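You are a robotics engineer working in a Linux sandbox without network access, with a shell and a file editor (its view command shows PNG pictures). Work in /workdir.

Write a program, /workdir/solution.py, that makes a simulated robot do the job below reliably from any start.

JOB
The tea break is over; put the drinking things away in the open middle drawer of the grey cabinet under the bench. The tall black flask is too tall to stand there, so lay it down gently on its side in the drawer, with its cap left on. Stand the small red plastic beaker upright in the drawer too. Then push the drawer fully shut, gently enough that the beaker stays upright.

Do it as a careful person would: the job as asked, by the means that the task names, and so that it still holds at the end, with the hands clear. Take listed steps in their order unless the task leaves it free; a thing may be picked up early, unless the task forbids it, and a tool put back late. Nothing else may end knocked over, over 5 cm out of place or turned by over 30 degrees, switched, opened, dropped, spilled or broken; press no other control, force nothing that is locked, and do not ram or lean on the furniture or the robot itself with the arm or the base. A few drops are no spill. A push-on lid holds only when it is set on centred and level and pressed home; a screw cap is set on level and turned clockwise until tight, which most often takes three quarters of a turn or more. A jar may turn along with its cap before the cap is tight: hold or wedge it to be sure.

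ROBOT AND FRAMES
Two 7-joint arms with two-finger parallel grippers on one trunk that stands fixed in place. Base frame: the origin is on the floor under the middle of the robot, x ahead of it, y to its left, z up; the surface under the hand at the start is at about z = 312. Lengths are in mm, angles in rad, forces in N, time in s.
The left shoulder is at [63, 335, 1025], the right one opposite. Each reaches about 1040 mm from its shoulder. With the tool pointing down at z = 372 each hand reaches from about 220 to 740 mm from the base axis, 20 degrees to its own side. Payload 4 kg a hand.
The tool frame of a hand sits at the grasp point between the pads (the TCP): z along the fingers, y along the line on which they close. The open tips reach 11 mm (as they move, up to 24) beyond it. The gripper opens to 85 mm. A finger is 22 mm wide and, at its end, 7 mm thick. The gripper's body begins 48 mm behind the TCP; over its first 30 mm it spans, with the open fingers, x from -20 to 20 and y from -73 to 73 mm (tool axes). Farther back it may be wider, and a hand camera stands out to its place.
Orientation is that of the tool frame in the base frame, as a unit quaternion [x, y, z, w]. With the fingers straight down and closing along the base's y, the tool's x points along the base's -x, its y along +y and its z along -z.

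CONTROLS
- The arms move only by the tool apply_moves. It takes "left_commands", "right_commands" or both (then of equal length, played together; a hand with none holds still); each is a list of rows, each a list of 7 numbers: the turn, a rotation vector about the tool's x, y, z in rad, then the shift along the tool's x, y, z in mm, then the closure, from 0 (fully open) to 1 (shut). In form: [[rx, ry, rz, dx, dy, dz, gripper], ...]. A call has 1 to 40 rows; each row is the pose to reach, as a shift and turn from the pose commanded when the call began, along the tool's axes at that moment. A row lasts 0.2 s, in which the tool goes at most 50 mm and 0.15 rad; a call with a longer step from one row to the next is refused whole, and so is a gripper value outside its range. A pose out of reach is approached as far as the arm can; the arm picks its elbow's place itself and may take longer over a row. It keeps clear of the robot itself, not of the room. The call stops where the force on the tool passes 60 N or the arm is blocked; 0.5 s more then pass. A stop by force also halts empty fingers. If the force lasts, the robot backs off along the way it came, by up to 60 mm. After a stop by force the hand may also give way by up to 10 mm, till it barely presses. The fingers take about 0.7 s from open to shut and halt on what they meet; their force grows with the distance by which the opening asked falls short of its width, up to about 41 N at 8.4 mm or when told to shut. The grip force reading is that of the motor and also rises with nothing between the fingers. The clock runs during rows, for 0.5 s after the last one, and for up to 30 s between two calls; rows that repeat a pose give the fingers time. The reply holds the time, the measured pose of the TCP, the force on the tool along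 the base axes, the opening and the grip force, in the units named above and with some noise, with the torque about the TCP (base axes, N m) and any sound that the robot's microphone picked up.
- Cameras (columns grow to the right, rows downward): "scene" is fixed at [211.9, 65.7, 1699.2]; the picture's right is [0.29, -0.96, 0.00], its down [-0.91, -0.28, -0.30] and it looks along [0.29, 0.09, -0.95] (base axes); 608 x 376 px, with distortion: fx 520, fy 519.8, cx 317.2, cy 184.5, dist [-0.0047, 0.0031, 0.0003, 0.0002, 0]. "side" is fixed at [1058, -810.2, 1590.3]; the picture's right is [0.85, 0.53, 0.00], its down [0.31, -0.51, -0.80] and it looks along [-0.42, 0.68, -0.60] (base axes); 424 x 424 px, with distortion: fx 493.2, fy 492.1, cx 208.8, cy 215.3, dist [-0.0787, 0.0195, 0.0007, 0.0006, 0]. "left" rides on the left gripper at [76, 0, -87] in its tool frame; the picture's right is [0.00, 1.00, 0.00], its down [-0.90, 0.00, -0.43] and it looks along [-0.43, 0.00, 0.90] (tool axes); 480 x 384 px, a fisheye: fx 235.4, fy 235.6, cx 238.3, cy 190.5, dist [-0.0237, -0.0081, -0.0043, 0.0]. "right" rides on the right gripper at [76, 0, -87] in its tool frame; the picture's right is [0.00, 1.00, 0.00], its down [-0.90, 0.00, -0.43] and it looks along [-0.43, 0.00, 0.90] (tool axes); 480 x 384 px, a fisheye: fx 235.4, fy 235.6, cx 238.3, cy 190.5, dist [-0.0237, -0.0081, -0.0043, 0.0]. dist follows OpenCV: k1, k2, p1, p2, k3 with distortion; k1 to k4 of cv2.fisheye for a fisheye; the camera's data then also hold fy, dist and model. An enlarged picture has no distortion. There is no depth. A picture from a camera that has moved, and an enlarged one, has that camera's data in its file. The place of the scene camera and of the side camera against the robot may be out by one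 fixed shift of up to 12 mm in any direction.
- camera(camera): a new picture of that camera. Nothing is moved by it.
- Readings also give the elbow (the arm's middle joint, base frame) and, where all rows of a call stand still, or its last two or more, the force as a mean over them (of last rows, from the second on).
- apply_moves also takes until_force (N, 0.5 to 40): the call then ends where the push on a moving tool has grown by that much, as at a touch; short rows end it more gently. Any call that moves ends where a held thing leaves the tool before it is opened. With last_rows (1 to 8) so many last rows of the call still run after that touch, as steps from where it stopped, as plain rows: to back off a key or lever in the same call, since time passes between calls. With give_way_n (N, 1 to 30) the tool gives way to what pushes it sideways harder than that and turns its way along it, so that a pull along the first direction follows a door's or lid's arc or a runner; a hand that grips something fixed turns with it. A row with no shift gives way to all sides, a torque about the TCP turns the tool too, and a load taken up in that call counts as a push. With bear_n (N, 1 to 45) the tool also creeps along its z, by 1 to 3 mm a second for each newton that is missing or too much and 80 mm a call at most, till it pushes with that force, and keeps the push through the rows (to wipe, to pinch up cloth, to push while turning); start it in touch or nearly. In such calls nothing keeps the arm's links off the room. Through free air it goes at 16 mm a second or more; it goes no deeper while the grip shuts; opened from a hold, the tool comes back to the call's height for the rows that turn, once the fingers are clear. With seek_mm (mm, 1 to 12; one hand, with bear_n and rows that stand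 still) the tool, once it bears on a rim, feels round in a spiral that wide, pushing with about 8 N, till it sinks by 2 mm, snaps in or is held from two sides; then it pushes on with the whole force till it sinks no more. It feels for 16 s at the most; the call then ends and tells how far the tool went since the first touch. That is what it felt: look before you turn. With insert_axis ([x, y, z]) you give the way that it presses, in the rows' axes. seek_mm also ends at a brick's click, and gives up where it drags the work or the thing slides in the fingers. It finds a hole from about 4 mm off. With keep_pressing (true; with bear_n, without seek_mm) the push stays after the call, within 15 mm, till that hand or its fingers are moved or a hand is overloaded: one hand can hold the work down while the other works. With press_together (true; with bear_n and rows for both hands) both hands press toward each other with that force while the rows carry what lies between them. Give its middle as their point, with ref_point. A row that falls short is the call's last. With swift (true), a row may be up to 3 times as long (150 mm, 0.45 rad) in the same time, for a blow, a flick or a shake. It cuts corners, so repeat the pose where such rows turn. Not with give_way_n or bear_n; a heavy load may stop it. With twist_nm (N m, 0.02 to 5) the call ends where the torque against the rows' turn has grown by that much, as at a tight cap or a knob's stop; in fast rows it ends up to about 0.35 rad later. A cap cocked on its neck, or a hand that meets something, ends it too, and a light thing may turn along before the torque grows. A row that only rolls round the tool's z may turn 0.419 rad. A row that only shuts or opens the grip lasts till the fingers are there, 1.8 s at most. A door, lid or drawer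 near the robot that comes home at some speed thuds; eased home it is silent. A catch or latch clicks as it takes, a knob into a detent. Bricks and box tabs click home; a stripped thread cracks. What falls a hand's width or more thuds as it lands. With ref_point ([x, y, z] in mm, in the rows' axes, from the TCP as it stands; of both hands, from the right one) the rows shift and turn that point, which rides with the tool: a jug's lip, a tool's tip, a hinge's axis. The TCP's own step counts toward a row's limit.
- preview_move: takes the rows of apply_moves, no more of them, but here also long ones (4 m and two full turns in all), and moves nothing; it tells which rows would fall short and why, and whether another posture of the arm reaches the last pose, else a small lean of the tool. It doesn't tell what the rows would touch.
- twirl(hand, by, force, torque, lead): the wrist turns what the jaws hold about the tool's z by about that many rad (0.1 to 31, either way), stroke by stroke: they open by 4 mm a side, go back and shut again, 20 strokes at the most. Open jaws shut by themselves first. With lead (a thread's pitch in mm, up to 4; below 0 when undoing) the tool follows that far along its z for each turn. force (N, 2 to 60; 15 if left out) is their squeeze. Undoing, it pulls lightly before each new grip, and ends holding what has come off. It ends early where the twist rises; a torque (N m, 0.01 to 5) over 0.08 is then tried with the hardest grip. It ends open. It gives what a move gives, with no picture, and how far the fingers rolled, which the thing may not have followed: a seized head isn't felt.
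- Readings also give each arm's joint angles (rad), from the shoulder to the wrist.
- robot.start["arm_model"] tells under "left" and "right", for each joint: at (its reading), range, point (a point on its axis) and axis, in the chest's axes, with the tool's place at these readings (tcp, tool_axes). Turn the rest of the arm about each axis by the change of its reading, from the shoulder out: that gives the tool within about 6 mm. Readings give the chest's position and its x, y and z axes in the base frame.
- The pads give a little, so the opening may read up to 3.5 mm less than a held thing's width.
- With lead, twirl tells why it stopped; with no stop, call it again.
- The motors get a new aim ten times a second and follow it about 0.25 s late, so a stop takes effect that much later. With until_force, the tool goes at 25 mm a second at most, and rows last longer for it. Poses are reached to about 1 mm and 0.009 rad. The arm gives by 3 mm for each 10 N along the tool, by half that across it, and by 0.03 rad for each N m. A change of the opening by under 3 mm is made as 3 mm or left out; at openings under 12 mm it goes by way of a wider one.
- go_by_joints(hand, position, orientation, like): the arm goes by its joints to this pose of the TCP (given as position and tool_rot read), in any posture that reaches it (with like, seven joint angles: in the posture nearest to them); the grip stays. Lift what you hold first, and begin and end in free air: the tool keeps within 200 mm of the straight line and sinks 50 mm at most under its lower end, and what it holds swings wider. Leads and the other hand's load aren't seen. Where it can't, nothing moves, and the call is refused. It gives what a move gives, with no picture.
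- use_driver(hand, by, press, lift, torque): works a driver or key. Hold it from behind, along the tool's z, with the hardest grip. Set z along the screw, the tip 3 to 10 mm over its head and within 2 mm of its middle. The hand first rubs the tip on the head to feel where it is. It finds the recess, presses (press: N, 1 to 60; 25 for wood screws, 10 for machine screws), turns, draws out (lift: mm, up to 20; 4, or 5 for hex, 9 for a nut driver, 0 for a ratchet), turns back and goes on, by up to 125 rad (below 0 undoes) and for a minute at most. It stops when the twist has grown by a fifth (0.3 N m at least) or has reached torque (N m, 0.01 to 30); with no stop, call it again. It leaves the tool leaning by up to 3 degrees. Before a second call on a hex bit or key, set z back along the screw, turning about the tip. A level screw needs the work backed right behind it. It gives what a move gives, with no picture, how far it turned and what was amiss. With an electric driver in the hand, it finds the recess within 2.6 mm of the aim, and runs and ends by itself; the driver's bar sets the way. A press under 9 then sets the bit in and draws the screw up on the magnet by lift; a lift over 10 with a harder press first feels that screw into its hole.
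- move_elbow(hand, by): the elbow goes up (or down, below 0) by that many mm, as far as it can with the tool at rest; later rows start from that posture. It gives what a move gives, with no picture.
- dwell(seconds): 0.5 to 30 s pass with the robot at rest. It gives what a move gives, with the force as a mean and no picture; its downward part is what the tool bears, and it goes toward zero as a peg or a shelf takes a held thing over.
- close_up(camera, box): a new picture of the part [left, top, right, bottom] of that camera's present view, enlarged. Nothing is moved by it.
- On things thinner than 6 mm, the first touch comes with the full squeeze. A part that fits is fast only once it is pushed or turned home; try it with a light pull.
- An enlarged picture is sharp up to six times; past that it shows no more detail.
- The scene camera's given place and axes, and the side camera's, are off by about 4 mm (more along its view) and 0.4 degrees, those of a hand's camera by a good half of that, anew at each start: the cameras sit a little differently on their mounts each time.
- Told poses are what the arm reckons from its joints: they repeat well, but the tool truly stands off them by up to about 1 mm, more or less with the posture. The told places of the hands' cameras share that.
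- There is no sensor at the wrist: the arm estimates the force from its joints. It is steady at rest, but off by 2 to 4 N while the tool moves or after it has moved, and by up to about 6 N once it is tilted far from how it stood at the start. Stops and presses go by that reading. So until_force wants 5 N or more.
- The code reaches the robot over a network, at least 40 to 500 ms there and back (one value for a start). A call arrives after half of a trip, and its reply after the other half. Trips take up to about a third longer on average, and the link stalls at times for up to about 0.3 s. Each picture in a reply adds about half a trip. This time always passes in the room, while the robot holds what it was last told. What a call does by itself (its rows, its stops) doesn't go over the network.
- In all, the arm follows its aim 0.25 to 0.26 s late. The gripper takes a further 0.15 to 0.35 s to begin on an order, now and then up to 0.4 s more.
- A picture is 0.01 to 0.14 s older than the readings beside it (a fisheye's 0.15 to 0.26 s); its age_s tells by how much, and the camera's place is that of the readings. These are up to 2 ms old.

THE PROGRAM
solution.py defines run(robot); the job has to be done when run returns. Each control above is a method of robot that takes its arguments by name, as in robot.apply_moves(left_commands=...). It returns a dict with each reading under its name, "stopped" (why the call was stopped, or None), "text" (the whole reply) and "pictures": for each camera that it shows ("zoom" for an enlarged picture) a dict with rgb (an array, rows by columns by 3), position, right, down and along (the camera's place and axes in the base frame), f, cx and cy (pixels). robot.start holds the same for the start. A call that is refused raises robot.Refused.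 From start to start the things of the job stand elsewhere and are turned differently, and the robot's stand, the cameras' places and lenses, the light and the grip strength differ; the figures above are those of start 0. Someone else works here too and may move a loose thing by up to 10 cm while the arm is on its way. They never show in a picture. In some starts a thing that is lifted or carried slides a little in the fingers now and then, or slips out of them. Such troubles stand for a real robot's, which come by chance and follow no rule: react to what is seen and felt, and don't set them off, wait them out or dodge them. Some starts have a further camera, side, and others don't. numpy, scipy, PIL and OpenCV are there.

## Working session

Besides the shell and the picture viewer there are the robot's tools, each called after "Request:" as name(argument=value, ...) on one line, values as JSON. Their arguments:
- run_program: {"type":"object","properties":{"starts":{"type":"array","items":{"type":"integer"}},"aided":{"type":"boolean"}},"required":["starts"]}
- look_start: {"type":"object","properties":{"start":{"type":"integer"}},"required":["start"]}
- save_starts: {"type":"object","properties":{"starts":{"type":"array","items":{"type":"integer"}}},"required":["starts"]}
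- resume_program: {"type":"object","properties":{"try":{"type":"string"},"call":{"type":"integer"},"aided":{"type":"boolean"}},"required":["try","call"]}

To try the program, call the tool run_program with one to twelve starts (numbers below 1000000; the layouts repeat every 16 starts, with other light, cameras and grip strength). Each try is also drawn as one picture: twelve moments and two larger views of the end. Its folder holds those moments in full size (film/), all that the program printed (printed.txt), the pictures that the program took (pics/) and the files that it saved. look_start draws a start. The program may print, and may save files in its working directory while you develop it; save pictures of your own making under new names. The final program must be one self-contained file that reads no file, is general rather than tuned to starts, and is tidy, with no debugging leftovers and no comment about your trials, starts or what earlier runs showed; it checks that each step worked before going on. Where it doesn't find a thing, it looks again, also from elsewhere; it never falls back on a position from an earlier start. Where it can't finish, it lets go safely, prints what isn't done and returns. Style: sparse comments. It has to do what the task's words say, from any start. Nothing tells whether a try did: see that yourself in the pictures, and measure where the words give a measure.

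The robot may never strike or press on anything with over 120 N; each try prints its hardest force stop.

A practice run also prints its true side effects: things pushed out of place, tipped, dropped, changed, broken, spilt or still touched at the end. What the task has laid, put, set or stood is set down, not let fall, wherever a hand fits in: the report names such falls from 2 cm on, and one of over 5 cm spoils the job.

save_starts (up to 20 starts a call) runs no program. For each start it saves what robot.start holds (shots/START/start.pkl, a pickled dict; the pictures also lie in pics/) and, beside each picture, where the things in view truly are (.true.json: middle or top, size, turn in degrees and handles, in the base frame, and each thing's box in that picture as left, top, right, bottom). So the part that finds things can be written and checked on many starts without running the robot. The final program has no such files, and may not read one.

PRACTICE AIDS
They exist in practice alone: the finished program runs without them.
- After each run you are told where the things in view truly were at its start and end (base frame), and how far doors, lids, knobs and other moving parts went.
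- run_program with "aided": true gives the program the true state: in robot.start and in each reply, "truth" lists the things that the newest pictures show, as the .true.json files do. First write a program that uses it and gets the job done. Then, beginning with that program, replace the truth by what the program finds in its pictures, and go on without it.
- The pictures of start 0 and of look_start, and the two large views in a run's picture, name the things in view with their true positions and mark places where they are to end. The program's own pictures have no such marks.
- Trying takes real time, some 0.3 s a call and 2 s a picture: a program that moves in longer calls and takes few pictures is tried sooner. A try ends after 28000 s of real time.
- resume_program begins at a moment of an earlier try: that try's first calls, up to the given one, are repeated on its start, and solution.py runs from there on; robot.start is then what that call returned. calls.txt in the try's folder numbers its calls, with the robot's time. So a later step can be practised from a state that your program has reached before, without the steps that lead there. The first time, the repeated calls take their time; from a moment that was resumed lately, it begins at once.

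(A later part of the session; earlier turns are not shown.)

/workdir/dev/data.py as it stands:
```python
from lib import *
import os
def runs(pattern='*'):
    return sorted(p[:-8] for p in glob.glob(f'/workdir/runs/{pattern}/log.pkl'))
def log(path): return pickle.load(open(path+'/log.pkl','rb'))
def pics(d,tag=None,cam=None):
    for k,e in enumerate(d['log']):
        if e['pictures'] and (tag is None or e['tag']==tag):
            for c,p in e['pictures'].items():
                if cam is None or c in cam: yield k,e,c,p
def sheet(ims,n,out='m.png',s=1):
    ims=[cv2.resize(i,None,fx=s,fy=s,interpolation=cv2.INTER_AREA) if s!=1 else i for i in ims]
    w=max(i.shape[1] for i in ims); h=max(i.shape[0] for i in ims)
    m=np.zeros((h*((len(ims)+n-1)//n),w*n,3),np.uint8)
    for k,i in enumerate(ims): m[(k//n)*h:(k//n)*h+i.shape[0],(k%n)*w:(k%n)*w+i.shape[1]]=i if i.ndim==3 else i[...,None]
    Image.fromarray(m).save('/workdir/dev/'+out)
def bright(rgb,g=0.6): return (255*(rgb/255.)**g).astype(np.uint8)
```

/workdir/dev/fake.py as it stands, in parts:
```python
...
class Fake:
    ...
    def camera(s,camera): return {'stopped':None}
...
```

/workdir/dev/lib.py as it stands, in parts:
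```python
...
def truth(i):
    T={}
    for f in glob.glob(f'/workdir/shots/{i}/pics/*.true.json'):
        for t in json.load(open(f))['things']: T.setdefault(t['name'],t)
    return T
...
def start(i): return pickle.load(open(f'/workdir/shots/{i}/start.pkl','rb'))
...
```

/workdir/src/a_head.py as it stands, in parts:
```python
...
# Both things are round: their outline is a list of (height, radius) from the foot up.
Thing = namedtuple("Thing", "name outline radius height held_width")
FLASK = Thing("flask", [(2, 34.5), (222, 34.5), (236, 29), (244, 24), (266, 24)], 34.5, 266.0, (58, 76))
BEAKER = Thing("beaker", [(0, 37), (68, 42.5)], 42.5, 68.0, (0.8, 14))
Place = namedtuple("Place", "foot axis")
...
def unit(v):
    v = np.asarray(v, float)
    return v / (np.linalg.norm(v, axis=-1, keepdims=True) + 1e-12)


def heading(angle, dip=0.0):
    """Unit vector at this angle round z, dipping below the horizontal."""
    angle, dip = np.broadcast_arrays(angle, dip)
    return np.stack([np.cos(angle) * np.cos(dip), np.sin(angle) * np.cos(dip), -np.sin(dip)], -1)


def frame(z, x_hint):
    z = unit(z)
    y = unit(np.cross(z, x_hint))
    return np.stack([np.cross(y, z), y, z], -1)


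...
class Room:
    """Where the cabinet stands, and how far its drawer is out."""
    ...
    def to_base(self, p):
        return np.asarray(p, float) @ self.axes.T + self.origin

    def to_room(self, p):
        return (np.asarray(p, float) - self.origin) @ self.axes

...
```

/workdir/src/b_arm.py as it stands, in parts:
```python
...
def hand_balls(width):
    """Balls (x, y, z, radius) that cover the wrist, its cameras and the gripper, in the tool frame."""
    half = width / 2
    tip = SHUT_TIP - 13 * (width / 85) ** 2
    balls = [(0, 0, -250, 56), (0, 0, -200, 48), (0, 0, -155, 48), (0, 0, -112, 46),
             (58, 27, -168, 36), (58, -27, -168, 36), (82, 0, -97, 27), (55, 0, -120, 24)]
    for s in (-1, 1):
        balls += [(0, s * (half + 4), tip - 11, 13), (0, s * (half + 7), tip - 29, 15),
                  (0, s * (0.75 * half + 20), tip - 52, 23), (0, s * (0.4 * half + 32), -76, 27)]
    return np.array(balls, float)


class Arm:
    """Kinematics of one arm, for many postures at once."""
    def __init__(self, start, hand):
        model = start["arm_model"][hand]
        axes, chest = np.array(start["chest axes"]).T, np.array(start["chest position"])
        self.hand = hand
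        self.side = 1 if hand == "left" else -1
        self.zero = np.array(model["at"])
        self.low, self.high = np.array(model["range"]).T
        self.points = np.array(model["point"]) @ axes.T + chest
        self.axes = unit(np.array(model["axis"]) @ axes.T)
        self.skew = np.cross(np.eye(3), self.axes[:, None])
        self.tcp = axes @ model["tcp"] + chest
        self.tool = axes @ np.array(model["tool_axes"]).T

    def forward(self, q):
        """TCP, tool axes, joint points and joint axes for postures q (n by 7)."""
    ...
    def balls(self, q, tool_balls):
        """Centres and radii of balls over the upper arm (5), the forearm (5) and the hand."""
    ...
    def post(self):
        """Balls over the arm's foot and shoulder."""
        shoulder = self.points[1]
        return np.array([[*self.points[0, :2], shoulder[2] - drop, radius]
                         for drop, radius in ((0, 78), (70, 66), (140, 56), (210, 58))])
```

View /workdir/dev/m.png

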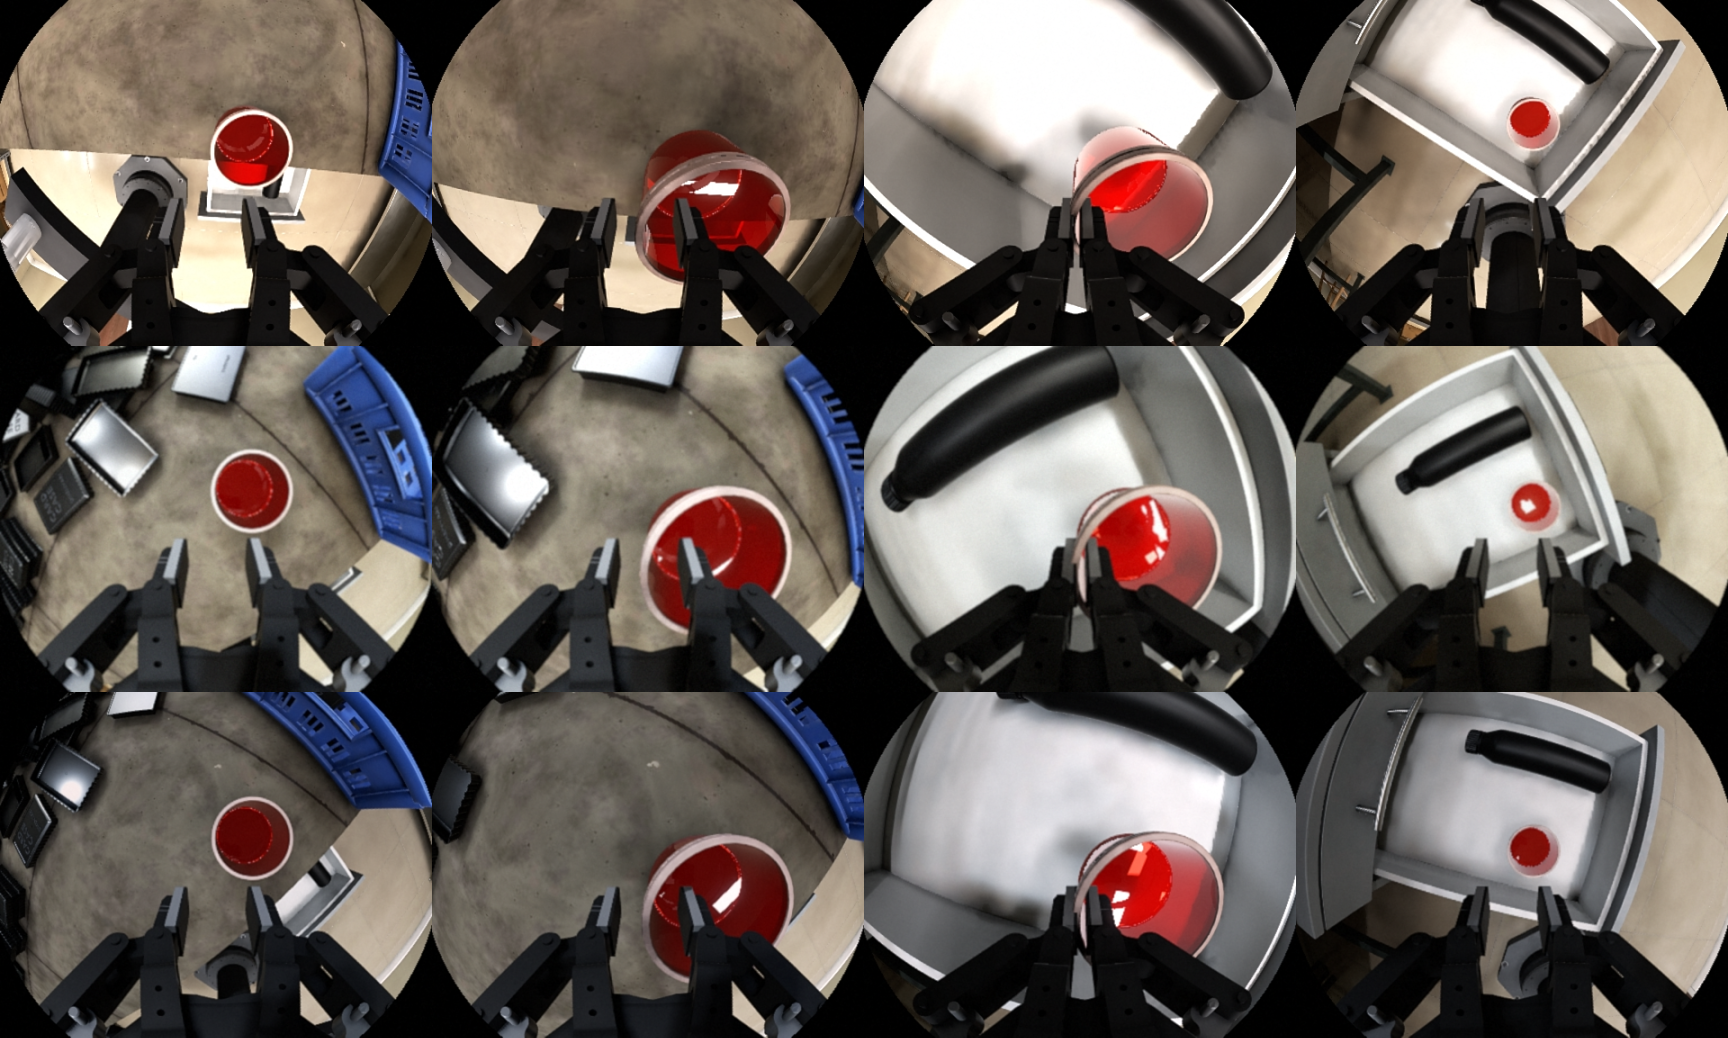

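```bash
cd /workdir; cat > src/d_see.py <<'E'
# ---------------------------------------------------------------- seeing

class View:
    """One picture with its camera. Its layers are brightness, redness and the distance to the robot."""

    def __init__(self, picture, robot_balls):
        self.picture = picture
        self.eye = np.array(picture["position"], float)
        self.axes = np.array([picture["right"], picture["down"], picture["along"]], float).T
        self.on_hand = picture.get("model") == "fisheye"
        rgb = cv2.GaussianBlur(np.asarray(picture["rgb"], np.float32), (0, 0), 0.7)
        cover = np.full(rgb.shape[:2], 1e5, np.float32)
        if self.on_hand:
            rows, columns = np.indices(cover.shape)
            cover[np.hypot(columns - picture["cx"], rows - picture["cy"]) > picture["f"]] = 0
        rgb /= rgb[cover > 0].mean() + 10
        rays = robot_balls[:, :3] - self.eye
        distances = np.linalg.norm(rays, axis=1)
        for k in np.argsort(-distances):
            radius = robot_balls[k, 3] + 0.01 * distances[k]
            if distances[k] > 1.1 * radius and rays[k] @ self.axes[:, 2] > 0.3 * radius:
                half = np.arcsin(radius / distances[k])
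                cone = heading(np.linspace(0, 2 * np.pi, 24), half - np.pi / 2) @ frame(rays[k], (0.6, 0.48, 0.64)).T
                outline = np.clip(np.column_stack(self.project(self.eye + 100 * cone)[:2]), -9000, 9000)
                mask = cv2.fillPoly(np.zeros(cover.shape, np.uint8), [outline.round().astype(np.int32)], 1)
                cover[(mask > 0) & (cover > 0)] = distances[k]
        self.layers = np.dstack([rgb.mean(2), rgb[..., 0] - rgb[..., 1:].max(2), 1 / (cover + 1)])

    def error(self, point):
        """How far the camera's data may misplace a point."""
        distance = np.linalg.norm(point - self.eye)
        return 2 + 0.005 * distance if self.on_hand else 10 + 0.007 * distance

    def project(self, points):
        """Columns, rows and distances."""
        picture = self.picture
        x, y, z = np.moveaxis(((points - self.eye) @ self.axes).astype(np.float32), -1, 0)
        off = np.hypot(x, y) + 1e-6
        k1, k2, k3, _, k5 = map(float, [*picture.get("dist", ()), 0, 0, 0, 0, 0][:5])
        r = np.arctan2(off, z) if self.on_hand else off / np.maximum(z, 1)
        square = np.minimum(r * r, 1.5)
        scale = r / off * (1 + square * (k1 + square * (k2 + square * (k3 if self.on_hand else k5))))
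        return (float(picture["cx"]) + float(picture["f"]) * scale * x,
                float(picture["cy"]) + float(picture.get("fy", picture["f"])) * scale * y, np.hypot(off, z))

    def read(self, columns, rows, distances):
        """Brightness, redness, and whether the robot leaves these spots in sight."""
        values = cv2.remap(self.layers, columns, rows, cv2.INTER_LINEAR, borderValue=(0, 0, 1))
        return values[..., 0], values[..., 1], values[..., 2] * distances < 1

    def beside(self, starts, ends, reach):
        """What shows just left and just right of short lines, and their lengths in the picture."""
        (u0, v0, distances), (u1, v1, _) = self.project(starts), self.project(ends)
        length = np.hypot(u1 - u0, v1 - v0) + 1e-3
        step = np.maximum(reach * float(self.picture["f"]) / distances, 1.2) / length
        u, v, du, dv = (u0 + u1) / 2, (v0 + v1) / 2, (v1 - v0) * step, (u0 - u1) * step
        return self.read(u + du, v + dv, distances), self.read(u - du, v - dv, distances), length


def soft(contrast, scale):
    return contrast / (np.abs(contrast) + scale)


def climb(score, guess, spread, reaches, rng, count=120):
    """Random search round a guess; reach tells the score how far off an edge may still lie."""
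    guess, spread = np.array(guess, float), np.array(spread, float)
    for reach in np.geomspace(*reaches, 10):
        trials = guess + spread * rng.normal(size=(count, len(guess)))
        best = trials[np.argsort(-score(trials, float(reach)))[:count // 10]]
        guess, spread = best.mean(0), 0.4 * spread + 0.6 * best.std(0)
    return guess


def peaks(spots, values, apart, count):
    """Indices of the best values whose spots lie apart."""
    found, values = [], values.copy()
    while len(found) < count and values.max() > -1e9:
        found.append(values.argmax())
        values[np.linalg.norm(spots - spots[found[-1]], axis=1) < apart] = -np.inf
    return found


def grid(*ranges):
    return np.stack(np.meshgrid(*ranges, indexing="ij"), -1).reshape(-1, len(ranges)).astype(float)


def contours(thing, feet, axes, eye):
    """Closed curves with their inside on the left, for many places: the silhouette, then the rings."""
    eye_height = ((eye - feet) * axes).sum(1, keepdims=True)
    toward = eye - feet - eye_height * axes
    eye_radius = np.linalg.norm(toward, axis=1, keepdims=True) + 1e-6
    basis = np.stack([toward / eye_radius, np.cross(axes, toward / eye_radius), axes], 1)

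    def curve(height, radius, angle):
        own = np.broadcast_arrays(radius * np.cos(angle), radius * np.sin(angle), height)
        return feet[:, None] + np.stack(own, -1) @ basis

    h, r = np.array(thing.outline, float).T
    grazing = np.arccos(np.clip((r[:-1] + np.diff(r) / np.diff(h) * (eye_height - h[:-1])) / eye_radius, -1, 1))
    corners = np.hstack([np.pi * (eye_height < h[0]), np.repeat(grazing, 2, 1), np.pi * (eye_height > h[-1])])
    pieces = np.full(2 * len(h) - 1, 1)
    pieces[[0, -1]], pieces[1::2] = 5, np.diff(h) // 14 + 1
    steps = np.interp(np.arange(pieces.sum() + 1), np.r_[0, pieces.cumsum()], np.arange(2 * len(h)))
    blend = np.maximum(0, 1 - np.abs(steps - np.arange(2 * len(h))[:, None]))
    blend = np.hstack([blend, blend[:, -2::-1]])
    sign = np.where(np.arange(blend.shape[1]) < len(steps), 1, -1)
    curves = [curve(np.repeat(h, 2) @ blend, np.repeat(r, 2) @ blend, corners @ blend * sign)]
    circle = np.linspace(0, 2 * np.pi, 25)
    return curves + [curve(height, radius, circle * np.sign(eye_height - height)) for height, radius in thing.rings]


def match(thing, view, feet, axes, reach):
    """How well the thing would fit the picture at each place, and which share of its outline is in sight."""
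    fits = []
    for k, curve in enumerate(contours(thing, feet, axes, view.eye)):
        (light_in, red_in, inside), (light_out, red_out, outside), length = view.beside(curve[:, :-1], curve[:, 1:], reach)
        if thing is FLASK:
            fit = soft(np.minimum(light_out, 1) - np.minimum(light_in, 1), 0.2) * np.clip(1.6 - 2 * light_in, 0, 1)
        else:
            fit = soft(red_in - red_out, 0.2)
            if k == 1:
                fit = (fit + soft(light_out - light_in, 0.3)) / 2
        weight = np.sqrt(length)
        shown = weight * (inside & outside)
        fits.append(((fit * shown).sum(1) / (shown + 0.1 * weight).sum(1), shown.sum(1) / weight.sum(1)))
    return np.mean(fits, 0)
E
python3 - <<'E'
s=open('/workdir/src/a_head.py').read()
s=s.replace('"name outline radius height held_width"','"name outline rings radius height held_width"')
s=s.replace('[(2, 34.5), (222, 34.5), (236, 29), (244, 24), (266, 24)], 34.5','[(2, 34.5), (206, 34.5), (240, 23), (244, 24), (266, 24)], [], 34.5')
s=s.replace('[(0, 37), (68, 42.5)], 42.5','[(0, 33), (64, 40)], [(67, 38.5), (3, 31)], 42.5')
open('/workdir/src/a_head.py','w').write(s)
s=open('/workdir/src/b_arm.py').read()
s=s.replace("(0, 0, -112, 46),\n","(0, 0, -112, 46), (0, 0, -72, 27),\n")
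open('/workdir/src/b_arm.py','w').write(s)
E
cat > dev/per.py <<'E'
from data import *
import types,sys,time
np.set_printoptions(precision=2,suppress=True,linewidth=250,legacy='1.25')
S=types.ModuleType('S'); exec('\n\n'.join(open(f'/workdir/src/{n}.py').read() for n in('a_head','b_arm','c_plan','d_see')),S.__dict__)
def robot_balls(start,state):
    out=[]
    for h in S.HANDS:
        arm=S.Arm(start,h); c,r,_=arm.balls(np.array([state[h+'_joint angles']]),S.hand_balls(state[h+'_width']))
        tcp=arm.forward(np.array([state[h+'_joint angles']]))[0][0]
        c[0,10:]+=np.array(state[h+'_position'])-tcp
        out+=[np.column_stack([c[0],r]),arm.post()]
    return np.vstack(out)
def view(d,e,p): return S.View(p,robot_balls(d['start'],e['state']))
def truth_at(d,k,name):
    for e in [d['log'][k]]+d['log'][k+1:k+3]+d['log'][:k][::-1]:
        if name in e['truth']: return e['truth'][name]
    return next(t for t in d['start']['truth'] if t['name']==name)
def place_of(d,k,thing):
    t=truth_at(d,k,'black flask' if thing is S.FLASK else 'red beaker'); c=np.array(t['centre'])
    if thing is S.FLASK and t['tilt']>20:
        cap=d['log'][k]['truth'].get('flask cap')
        ax=S.unit(np.array(cap['centre'])-c) if cap else None
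        return None if ax is None else S.Place(c-ax*131.5,ax)
    return S.Place(c-S.UP*t['size'][2]/2,S.UP)
def room_of(start):
    t=next(t for t in start['truth'] if t['name']=='middle grey cabinet drawer inside'); yaw=np.radians(t['yaw']+90)
    return S.Room(*(np.array(t['top'])+136*S.heading(yaw))[:2],yaw,400.)
def show(v,items,s=1,g=0.6,mask=True):
    im=bright(v.picture['rgb'],g).copy()
    if mask:
        m=v.layers[...,2]>1e-4; im[m]=(im[m]*0.7+(0,0,70)).astype(np.uint8)
    im=cv2.resize(im,None,fx=s,fy=s,interpolation=cv2.INTER_CUBIC)
    for thing,pl,col in items:
        if pl is None: continue
        for c in S.contours(thing,pl.foot[None],pl.axis[None],v.eye):
            uv=(np.column_stack(v.project(c[0])[:2])+.5)*s-.5
            cv2.polylines(im,[np.round(np.clip(uv,-1e4,1e4)*16).astype(np.int32)],False,col,1,cv2.LINE_AA,4)
    return im
E
cd dev; python3 - <<'E'
from per import *
ims=[]
d=log('/workdir/runs/009_start24')
L=list(pics(d,'parked',('scene',)))+list(pics(d,'see_flask',('left','right')))[:1]+list(pics(d,'low_flask'))+list(pics(d,'see_beaker',('left','right')))[-3::2]+list(pics(d,'put_beaker',('left','right')))
for k,e,c,p in L:
    t=time.time(); v=view(d,e,p); t=time.time()-t
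    it=[(T,place_of(d,k,T),(0,255,0)) for T in(S.FLASK,S.BEAKER)]
    print(e['tag'],c,round(t,3),[pl and S.match(T,v,pl.foot[None],pl.axis[None],3.)[:,0] for T,pl,_ in it])
    ims.append(show(v,it)[:,:480] if c=='scene' else show(v,it))
sheet(ims,3,s=1.1)
E
```

```text
parked scene 0.064 [array([0.41, 1.  ], dtype=float32), array([0.23, 1.  ], dtype=float32)]
see_flask right 0.041 [array([0.63, 1.  ], dtype=float32), array([0., 0.], dtype=float32)]
low_flask right 0.028 [array([0.61, 0.39], dtype=float32), array([0., 0.], dtype=float32)]
see_beaker left 0.03 [None, array([0.2, 1. ], dtype=float32)]
see_beaker left 0.03 [None, array([0.19, 0.71], dtype=float32)]
put_beaker left 0.026 [array([0.4, 1. ], dtype=float32), array([0.31, 1.  ], dtype=float32)]
```

View /workdir/dev/m.png

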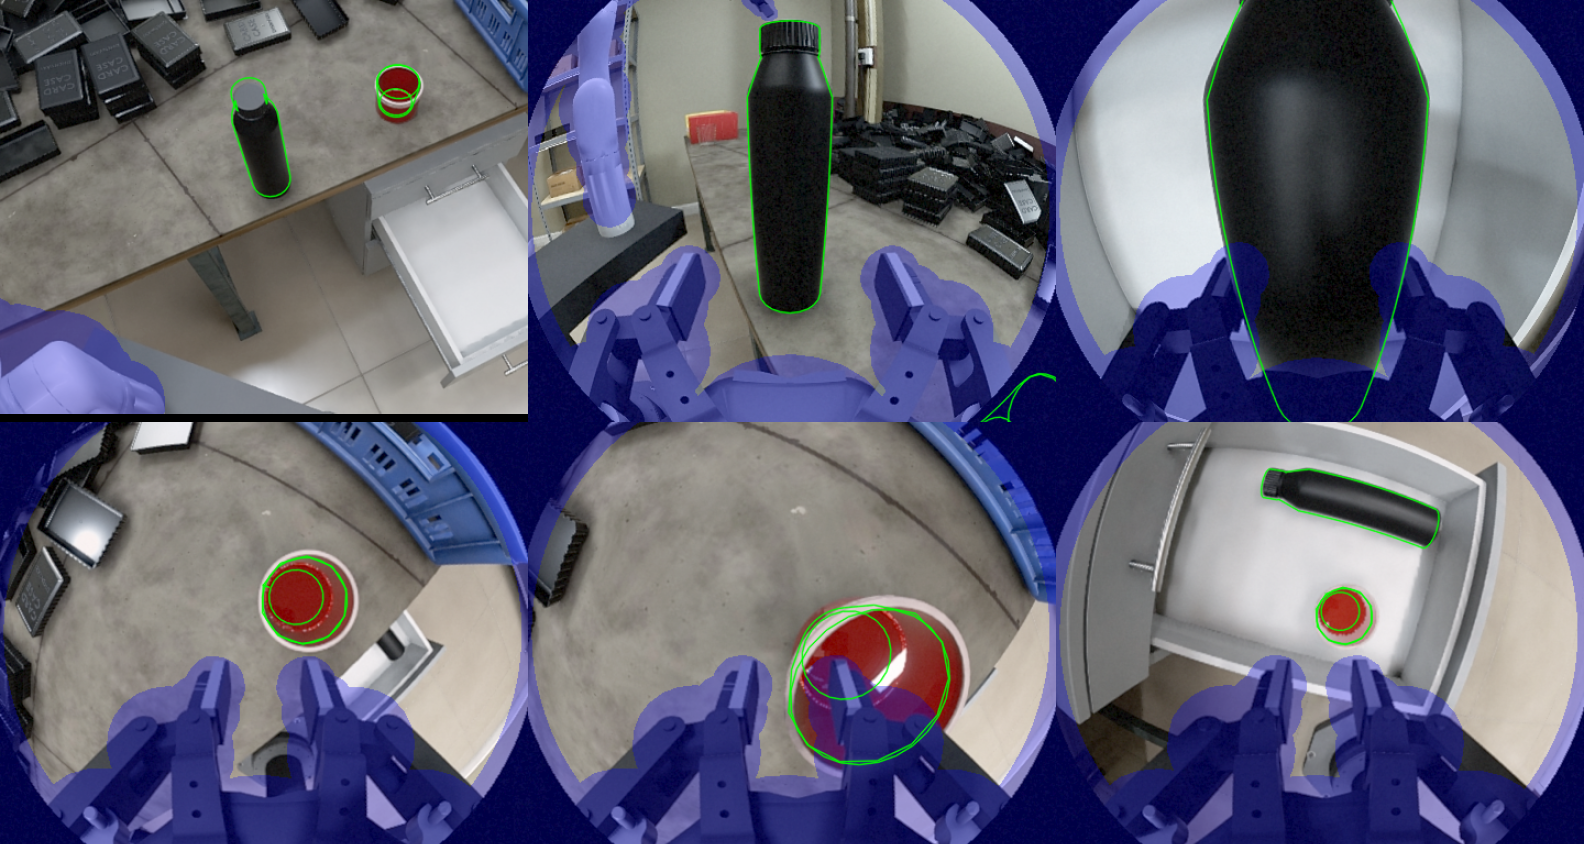

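```bash
cd /workdir/dev; cat > fitshape.py <<'E'
from per import *
from scipy.optimize import minimize
VB,VF=[],[]
for r in runs('009*')+runs('007_start1[79]'):
    d=log(r)
    for k,e,c,p in pics(d,None,('left','right')):
        if e['tag'] in('see_beaker','put_beaker','low_beaker','above_beaker') and 'red beaker' in e['truth']: VB.append((e['tag'],view(d,e,p),place_of(d,k,S.BEAKER)))
        if e['tag'] in('see_flask','put_flask','low_flask','above_flask') and place_of(d,k,S.FLASK): VF.append((e['tag'],view(d,e,p),place_of(d,k,S.FLASK)))
print(len(VB),len(VF))
circle=np.linspace(0,2*np.pi,49)
def ring(V,layer,sgn,hs,rs,tags):
    G=S.grid(hs,rs); tot=np.zeros(len(G))
    for tag,v,pl in V:
        if tag not in tags: continue
        best=np.full(len(G),-9.)
        for off in S.grid([-3,-1.5,0,1.5,3],[-3,-1.5,0,1.5,3],[0]):
            C=pl.foot+off+np.stack(np.broadcast_arrays(G[:,1:]*np.cos(circle),G[:,1:]*np.sin(circle),G[:,:1]),-1)
            a,b,l=v.beside(C[:,:-1],C[:,1:],0.5); w=l*(a[2]&b[2])
            best=np.maximum(best,(S.soft(sgn*(a[layer]-b[layer]),0.2)*w).sum(1)/(w.sum(1)+1))
        tot+=best
    T=tot.reshape(len(hs),len(rs))
    print(tags,layer,sgn,[(h,rs[t.argmax()],round(t.max(),1)) for h,t in zip(hs,T)])
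ring(VB,1,1,np.arange(60,76,2.),np.arange(34,50,.5),('see_beaker',))
ring(VB,0,-1,np.arange(60,76,2.),np.arange(34,50,.5),('see_beaker',))
ring(VB,0,1,np.arange(60,76,2.),np.arange(34,52,.5),('see_beaker',))
ring(VB,1,1,np.arange(-2,14,2.),np.arange(28,42,.5),('put_beaker','low_beaker'))
ring(VB,1,1,np.arange(-2,14,2.),np.arange(28,42,.5),('see_beaker',))
rng=np.random.default_rng(0)
VF=VF[::2]
def F(x): return S.Thing('flask',[(x[0],34.5),(x[1],34.5),(x[2],x[3]),(244,24),(x[4],24)],[],34.5,266,0)
x=np.array([2,206,240,22,266.])
for it in range(2):
    S.FLASK=F(x); P=[]
    for tag,v,pl in VF:
        f=S.climb(lambda t,r:S.match(S.FLASK,v,t,np.tile(pl.axis,(len(t),1)),r)[0],pl.foot,(2,2,2),(3,.5),rng,60); P.append(f)
    def cost(x):
        S.FLASK=F(x); return -np.mean([S.match(S.FLASK,v,f[None],pl.axis[None],.5)[0,0] for (tag,v,pl),f in zip(VF,P)])
    o=minimize(cost,x,method='Nelder-Mead',options=dict(maxfev=200,initial_simplex=np.vstack([x,x+2*np.eye(5)]))); x=o.x; print(x,o.fun,np.mean([(f-pl.foot)@pl.axis for (tag,v,pl),f in zip(VF,P)]))
E
time python3 fitshape.py
```

```text
66 60
('see_beaker',) 1 1 [(60.0, 41.5, 15.6), (62.0, 41.0, 16.6), (64.0, 40.5, 17.5), (66.0, 40.0, 18.0), (68.0, 40.0, 18.2), (70.0, 40.0, 18.1), (72.0, 40.0, 17.8), (74.0, 39.5, 16.9)]
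('see_beaker',) 0 -1 [(60.0, 42.0, 18.3), (62.0, 42.0, 20.2), (64.0, 41.5, 22.7), (66.0, 41.5, 24.0), (68.0, 41.0, 25.0), (70.0, 40.5, 25.1), (72.0, 40.0, 24.7), (74.0, 39.5, 22.7)]
('see_beaker',) 0 1 [(60.0, 47.5, 15.4), (62.0, 47.0, 16.8), (64.0, 46.5, 18.1), (66.0, 46.5, 19.7), (68.0, 46.0, 20.8), (70.0, 45.0, 21.3), (72.0, 45.0, 21.1), (74.0, 44.5, 19.9)]
('put_beaker', 'low_beaker') 1 1 [(-2.0, 40.0, 9.6), (0.0, 40.0, 9.7), (2.0, 40.0, 9.7), (4.0, 39.5, 9.7), (6.0, 39.0, 9.5), (8.0, 36.5, 9.5), (10.0, 36.5, 9.3), (12.0, 37.0, 9.1)]
('see_beaker',) 1 1 [(-2.0, 41.5, 15.7), (0.0, 41.0, 15.9), (2.0, 40.5, 16.1), (4.0, 40.0, 15.9), (6.0, 40.0, 15.7), (8.0, 39.5, 15.2), (10.0, 39.5, 14.4), (12.0, 39.5, 13.3)]
[  0.21 206.7  237.74  22.77 266.36] -0.4362344443798065 0.35956987064186097
[ -0.04 206.79 237.01  23.06 266.38] -0.4311670660972595 0.41809224458498495
real	0m16.580s
user	0m16.342s
sys	0m0.352s
```

```bash
cd /workdir/dev; cat > fitedge.py <<'E'
from per import *
V=[]
for i in list(range(32))+[1000,5003,77771,999999]:
    st=start(i); st['truth']=list(truth(i).values()); rm=room_of(st); b=robot_balls(st,st)
    V+=[(S.View(p,b),rm) for c,p in st['pictures'].items() if c in('left','right')]
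for r in runs('009*')+runs('007_start1[79]'):
    d=log(r); rm=room_of(d['start'])
    for k,e,c,p in pics(d,None,('left','right')):
        if e['tag'] in('parked','put_beaker','put_flask','above_beaker'): V.append((view(d,e,p),rm))
print(len(V))
def scan(name,a,b,d1,d2,n=12,rng=10):
    a,b=np.array(a,float),np.array(b,float); L=np.linspace(a,b,n+1)
    G=S.grid(np.arange(-rng,rng+1,2),np.arange(-rng,rng+1,2)); P=L+(G[:,:1]*d1+G[:,1:]*d2)[:,None]
    tot=np.zeros((3,len(G)))
    for v,rm in V:
        Q=rm.to_base(P); l,r,ln=v.beside(Q[:,:-1],Q[:,1:],1.); w=(l[2]&r[2])*np.sqrt(ln); s=S.soft(l[0]-r[0],.25)
        tot+=[(s*w).sum(1),(np.abs(s)*w).sum(1),w.sum(1)]
    s,ab=tot[0]/tot[2],tot[1]/tot[2]
    f=lambda k:(a+G[k,0]*np.array(d1)+G[k,1]*np.array(d2))
    print(name,'+',f(s.argmax()),s.max().round(2),'-',f(s.argmin()),s.min().round(2),'abs',f(ab.argmax()),ab.max().round(2),'at0',s[len(G)//2].round(2),ab[len(G)//2].round(2))
X,Y,Z=np.eye(3)
scan('wall R out',(-380,-177.5,420),(-60,-177.5,420),Y,Z)
scan('wall R in',(-365,-165.5,420),(-60,-165.5,420),Y,Z)
scan('wall L out',(-380,177.5,420),(-60,177.5,420),Y,Z)
scan('wall L in',(-365,165.5,420),(-60,165.5,420),Y,Z)
scan('panel out',(-400,-200,458),(-400,200,458),X,Z)
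scan('panel in',(-382,-200,458),(-382,200,458),X,Z)
scan('front wall in',(-369,-160,420),(-369,160,420),X,Z)
scan('floor R',(-360,-165,312),(-40,-165,312),Y,Z)
scan('floor L',(-360,165,312),(-40,165,312),Y,Z)
scan('floor front',(-369,-160,312),(-369,160,312),X,Z)
scan('handle',(-437,-80,368),(-437,80,368),X,Z)
scan('top handle',(-37,-80,519),(-37,80,519),X,Z)
scan('top drawer low',(0,-160,461),(0,160,461),X,Z)
scan('cab top',(0,-220,602),(0,220,602),X,Z,rng=24)
scan('cab side R',(0,-225,420),(0,-225,595),X,Y,rng=24)
scan('cab side L',(0,225,420),(0,225,595),X,Y,rng=24)
scan('bench top',(-50,-500,780),(-50,700,780),X,Z,n=30,rng=12)
scan('bench low',(-50,-500,750),(-50,700,750),X,Z,n=30,rng=20)
E
time python3 fitedge.py
```

```text
122
wall R out + [-380.  -177.5  426. ] 0.64 - [-380.  -167.5  416. ] -0.39 abs [-380.  -177.5  426. ] 0.65 at0 0.54 0.6
wall R in + [-365.  -175.5  430. ] 0.64 - [-365.  -163.5  424. ] -0.41 abs [-365.  -175.5  428. ] 0.65 at0 -0.41 0.47
wall L out + [-380.   167.5  424. ] 0.32 - [-380.   179.5  424. ] -0.61 abs [-380.   177.5  422. ] 0.63 at0 -0.55 0.63
wall L in + [-365.   163.5  426. ] 0.41 - [-365.   175.5  426. ] -0.54 abs [-365.   175.5  424. ] 0.59 at0 0.37 0.47
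panel out + [-390. -200.  448.] 0.31 - [-400. -200.  458.] -0.37 abs [-390. -200.  448.] 0.48 at0 -0.37 0.4
panel in + [-386. -200.  448.] 0.42 - [-392. -200.  468.] -0.17 abs [-386. -200.  448.] 0.54 at0 0.33 0.49
front wall in + [-371. -160.  418.] 0.28 - [-379. -160.  426.] -0.37 abs [-379. -160.  426.] 0.5 at0 0.27 0.42
floor R + [-360. -167.  304.] 0.37 - [-360. -175.  322.] 0.0 abs [-360. -167.  306.] 0.41 at0 0.36 0.4
floor L + [-360.  169.  322.] 0.1 - [-360.  155.  322.] -0.24 abs [-360.  167.  302.] 0.41 at0 -0.03 0.36
floor front + [-375. -160.  322.] 0.16 - [-359. -160.  322.] -0.24 abs [-373. -160.  302.] 0.31 at0 -0.06 0.29
handle + [-427.  -80.  360.] 0.13 - [-439.  -80.  364.] -0.05 abs [-431.  -80.  358.] 0.51 at0 -0.05 0.41
top handle + [-43. -80. 529.] 0.31 - [-35. -80. 511.] -0.08 abs [-37. -80. 521.] 0.5 at0 0.18 0.46
top drawer low + [  -2. -160.  451.] 0.15 - [  10. -160.  457.] -0.01 abs [  -8. -160.  471.] 0.37 at0 0.08 0.36
cab top + [  24. -220.  626.] 0.22 - [  -8. -220.  600.] -0.08 abs [  24. -220.  626.] 0.3 at0 0.14 0.24
cab side R + [   2. -211.  420.] 0.33 - [ -24. -225.  420.] -0.05 abs [   2. -211.  420.] 0.38 at0 0.06 0.13
cab side L + [-22. 241. 420.] 0.04 - [  2. 209. 420.] -0.34 abs [  4. 209. 420.] 0.4 at0 -0.0 0.11
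bench top + [ -38. -500.  774.] 0.13 - [ -40. -500.  790.] -0.11 abs [ -38. -500.  788.] 0.35 at0 0.04 0.2
bench low + [ -34. -500.  768.] 0.18 - [ -42. -500.  756.] -0.09 abs [ -32. -500.  744.] 0.36 at0 0.06 0.2
real	0m4.724s
user	0m4.534s
sys	0m0.310s
```

```bash
cd /workdir/dev; cat > rect.py <<'E'
from per import *
V=[]
for i in list(range(32))+[1000,5003,77771,999999]:
    st=start(i); st['truth']=list(truth(i).values()); rm=room_of(st); b=robot_balls(st,st)
    V+=[(S.View(p,b),rm) for c,p in st['pictures'].items()]
for r in runs('009*')+runs('007_start1[79]'):
    d=log(r); rm=room_of(d['start'])
    for k,e,c,p in pics(d,None,('left','right')):
        if e['tag'] in('parked',): V.append((view(d,e,p),rm))
def mean(P,sel):
    acc=0;n=1e-6
    for v,rm in V:
        if not sel(v,rm.to_room(v.eye)): continue
        u,w,ds=v.project(rm.to_base(P)); l,_,ok=v.read(u,w,ds); acc=acc+l*ok; n=n+ok
    return np.clip(acc/n/2.2,0,1)**0.6*255
def tick(im,us,vs):
    im=np.dstack([im]*3).astype(np.uint8)
    for u in us: im[::6,u]=(255,0,0)
    for v in vs: im[v,::6]=(255,0,0)
    return im
y,x=np.meshgrid(np.arange(900,-700,-2.),np.arange(450,-250,-2.))
P=np.dstack([x,y,x*0+780])
A=tick(mean(P,lambda v,e:e[0]>-40),[450],[225,250]); B=tick(mean(P,lambda v,e:e[0]<-60),[450],[225,250])
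y,z=np.meshgrid(np.arange(400,-400,-1.),np.arange(700,350,-1.))
C=tick(mean(np.dstack([y*0,y,z]),lambda v,e:e[0]<-150 and v.on_hand),[400-210,400+210],[700-602,700-578,700-461])
D=tick(mean(np.dstack([y*0-40,y,z+150]),lambda v,e:e[0]<-150 and v.on_hand),[400],[700-630,700-600])
sheet([A,B,C,D],2)
E
python3 rect.py
```

```text
(no output)
```

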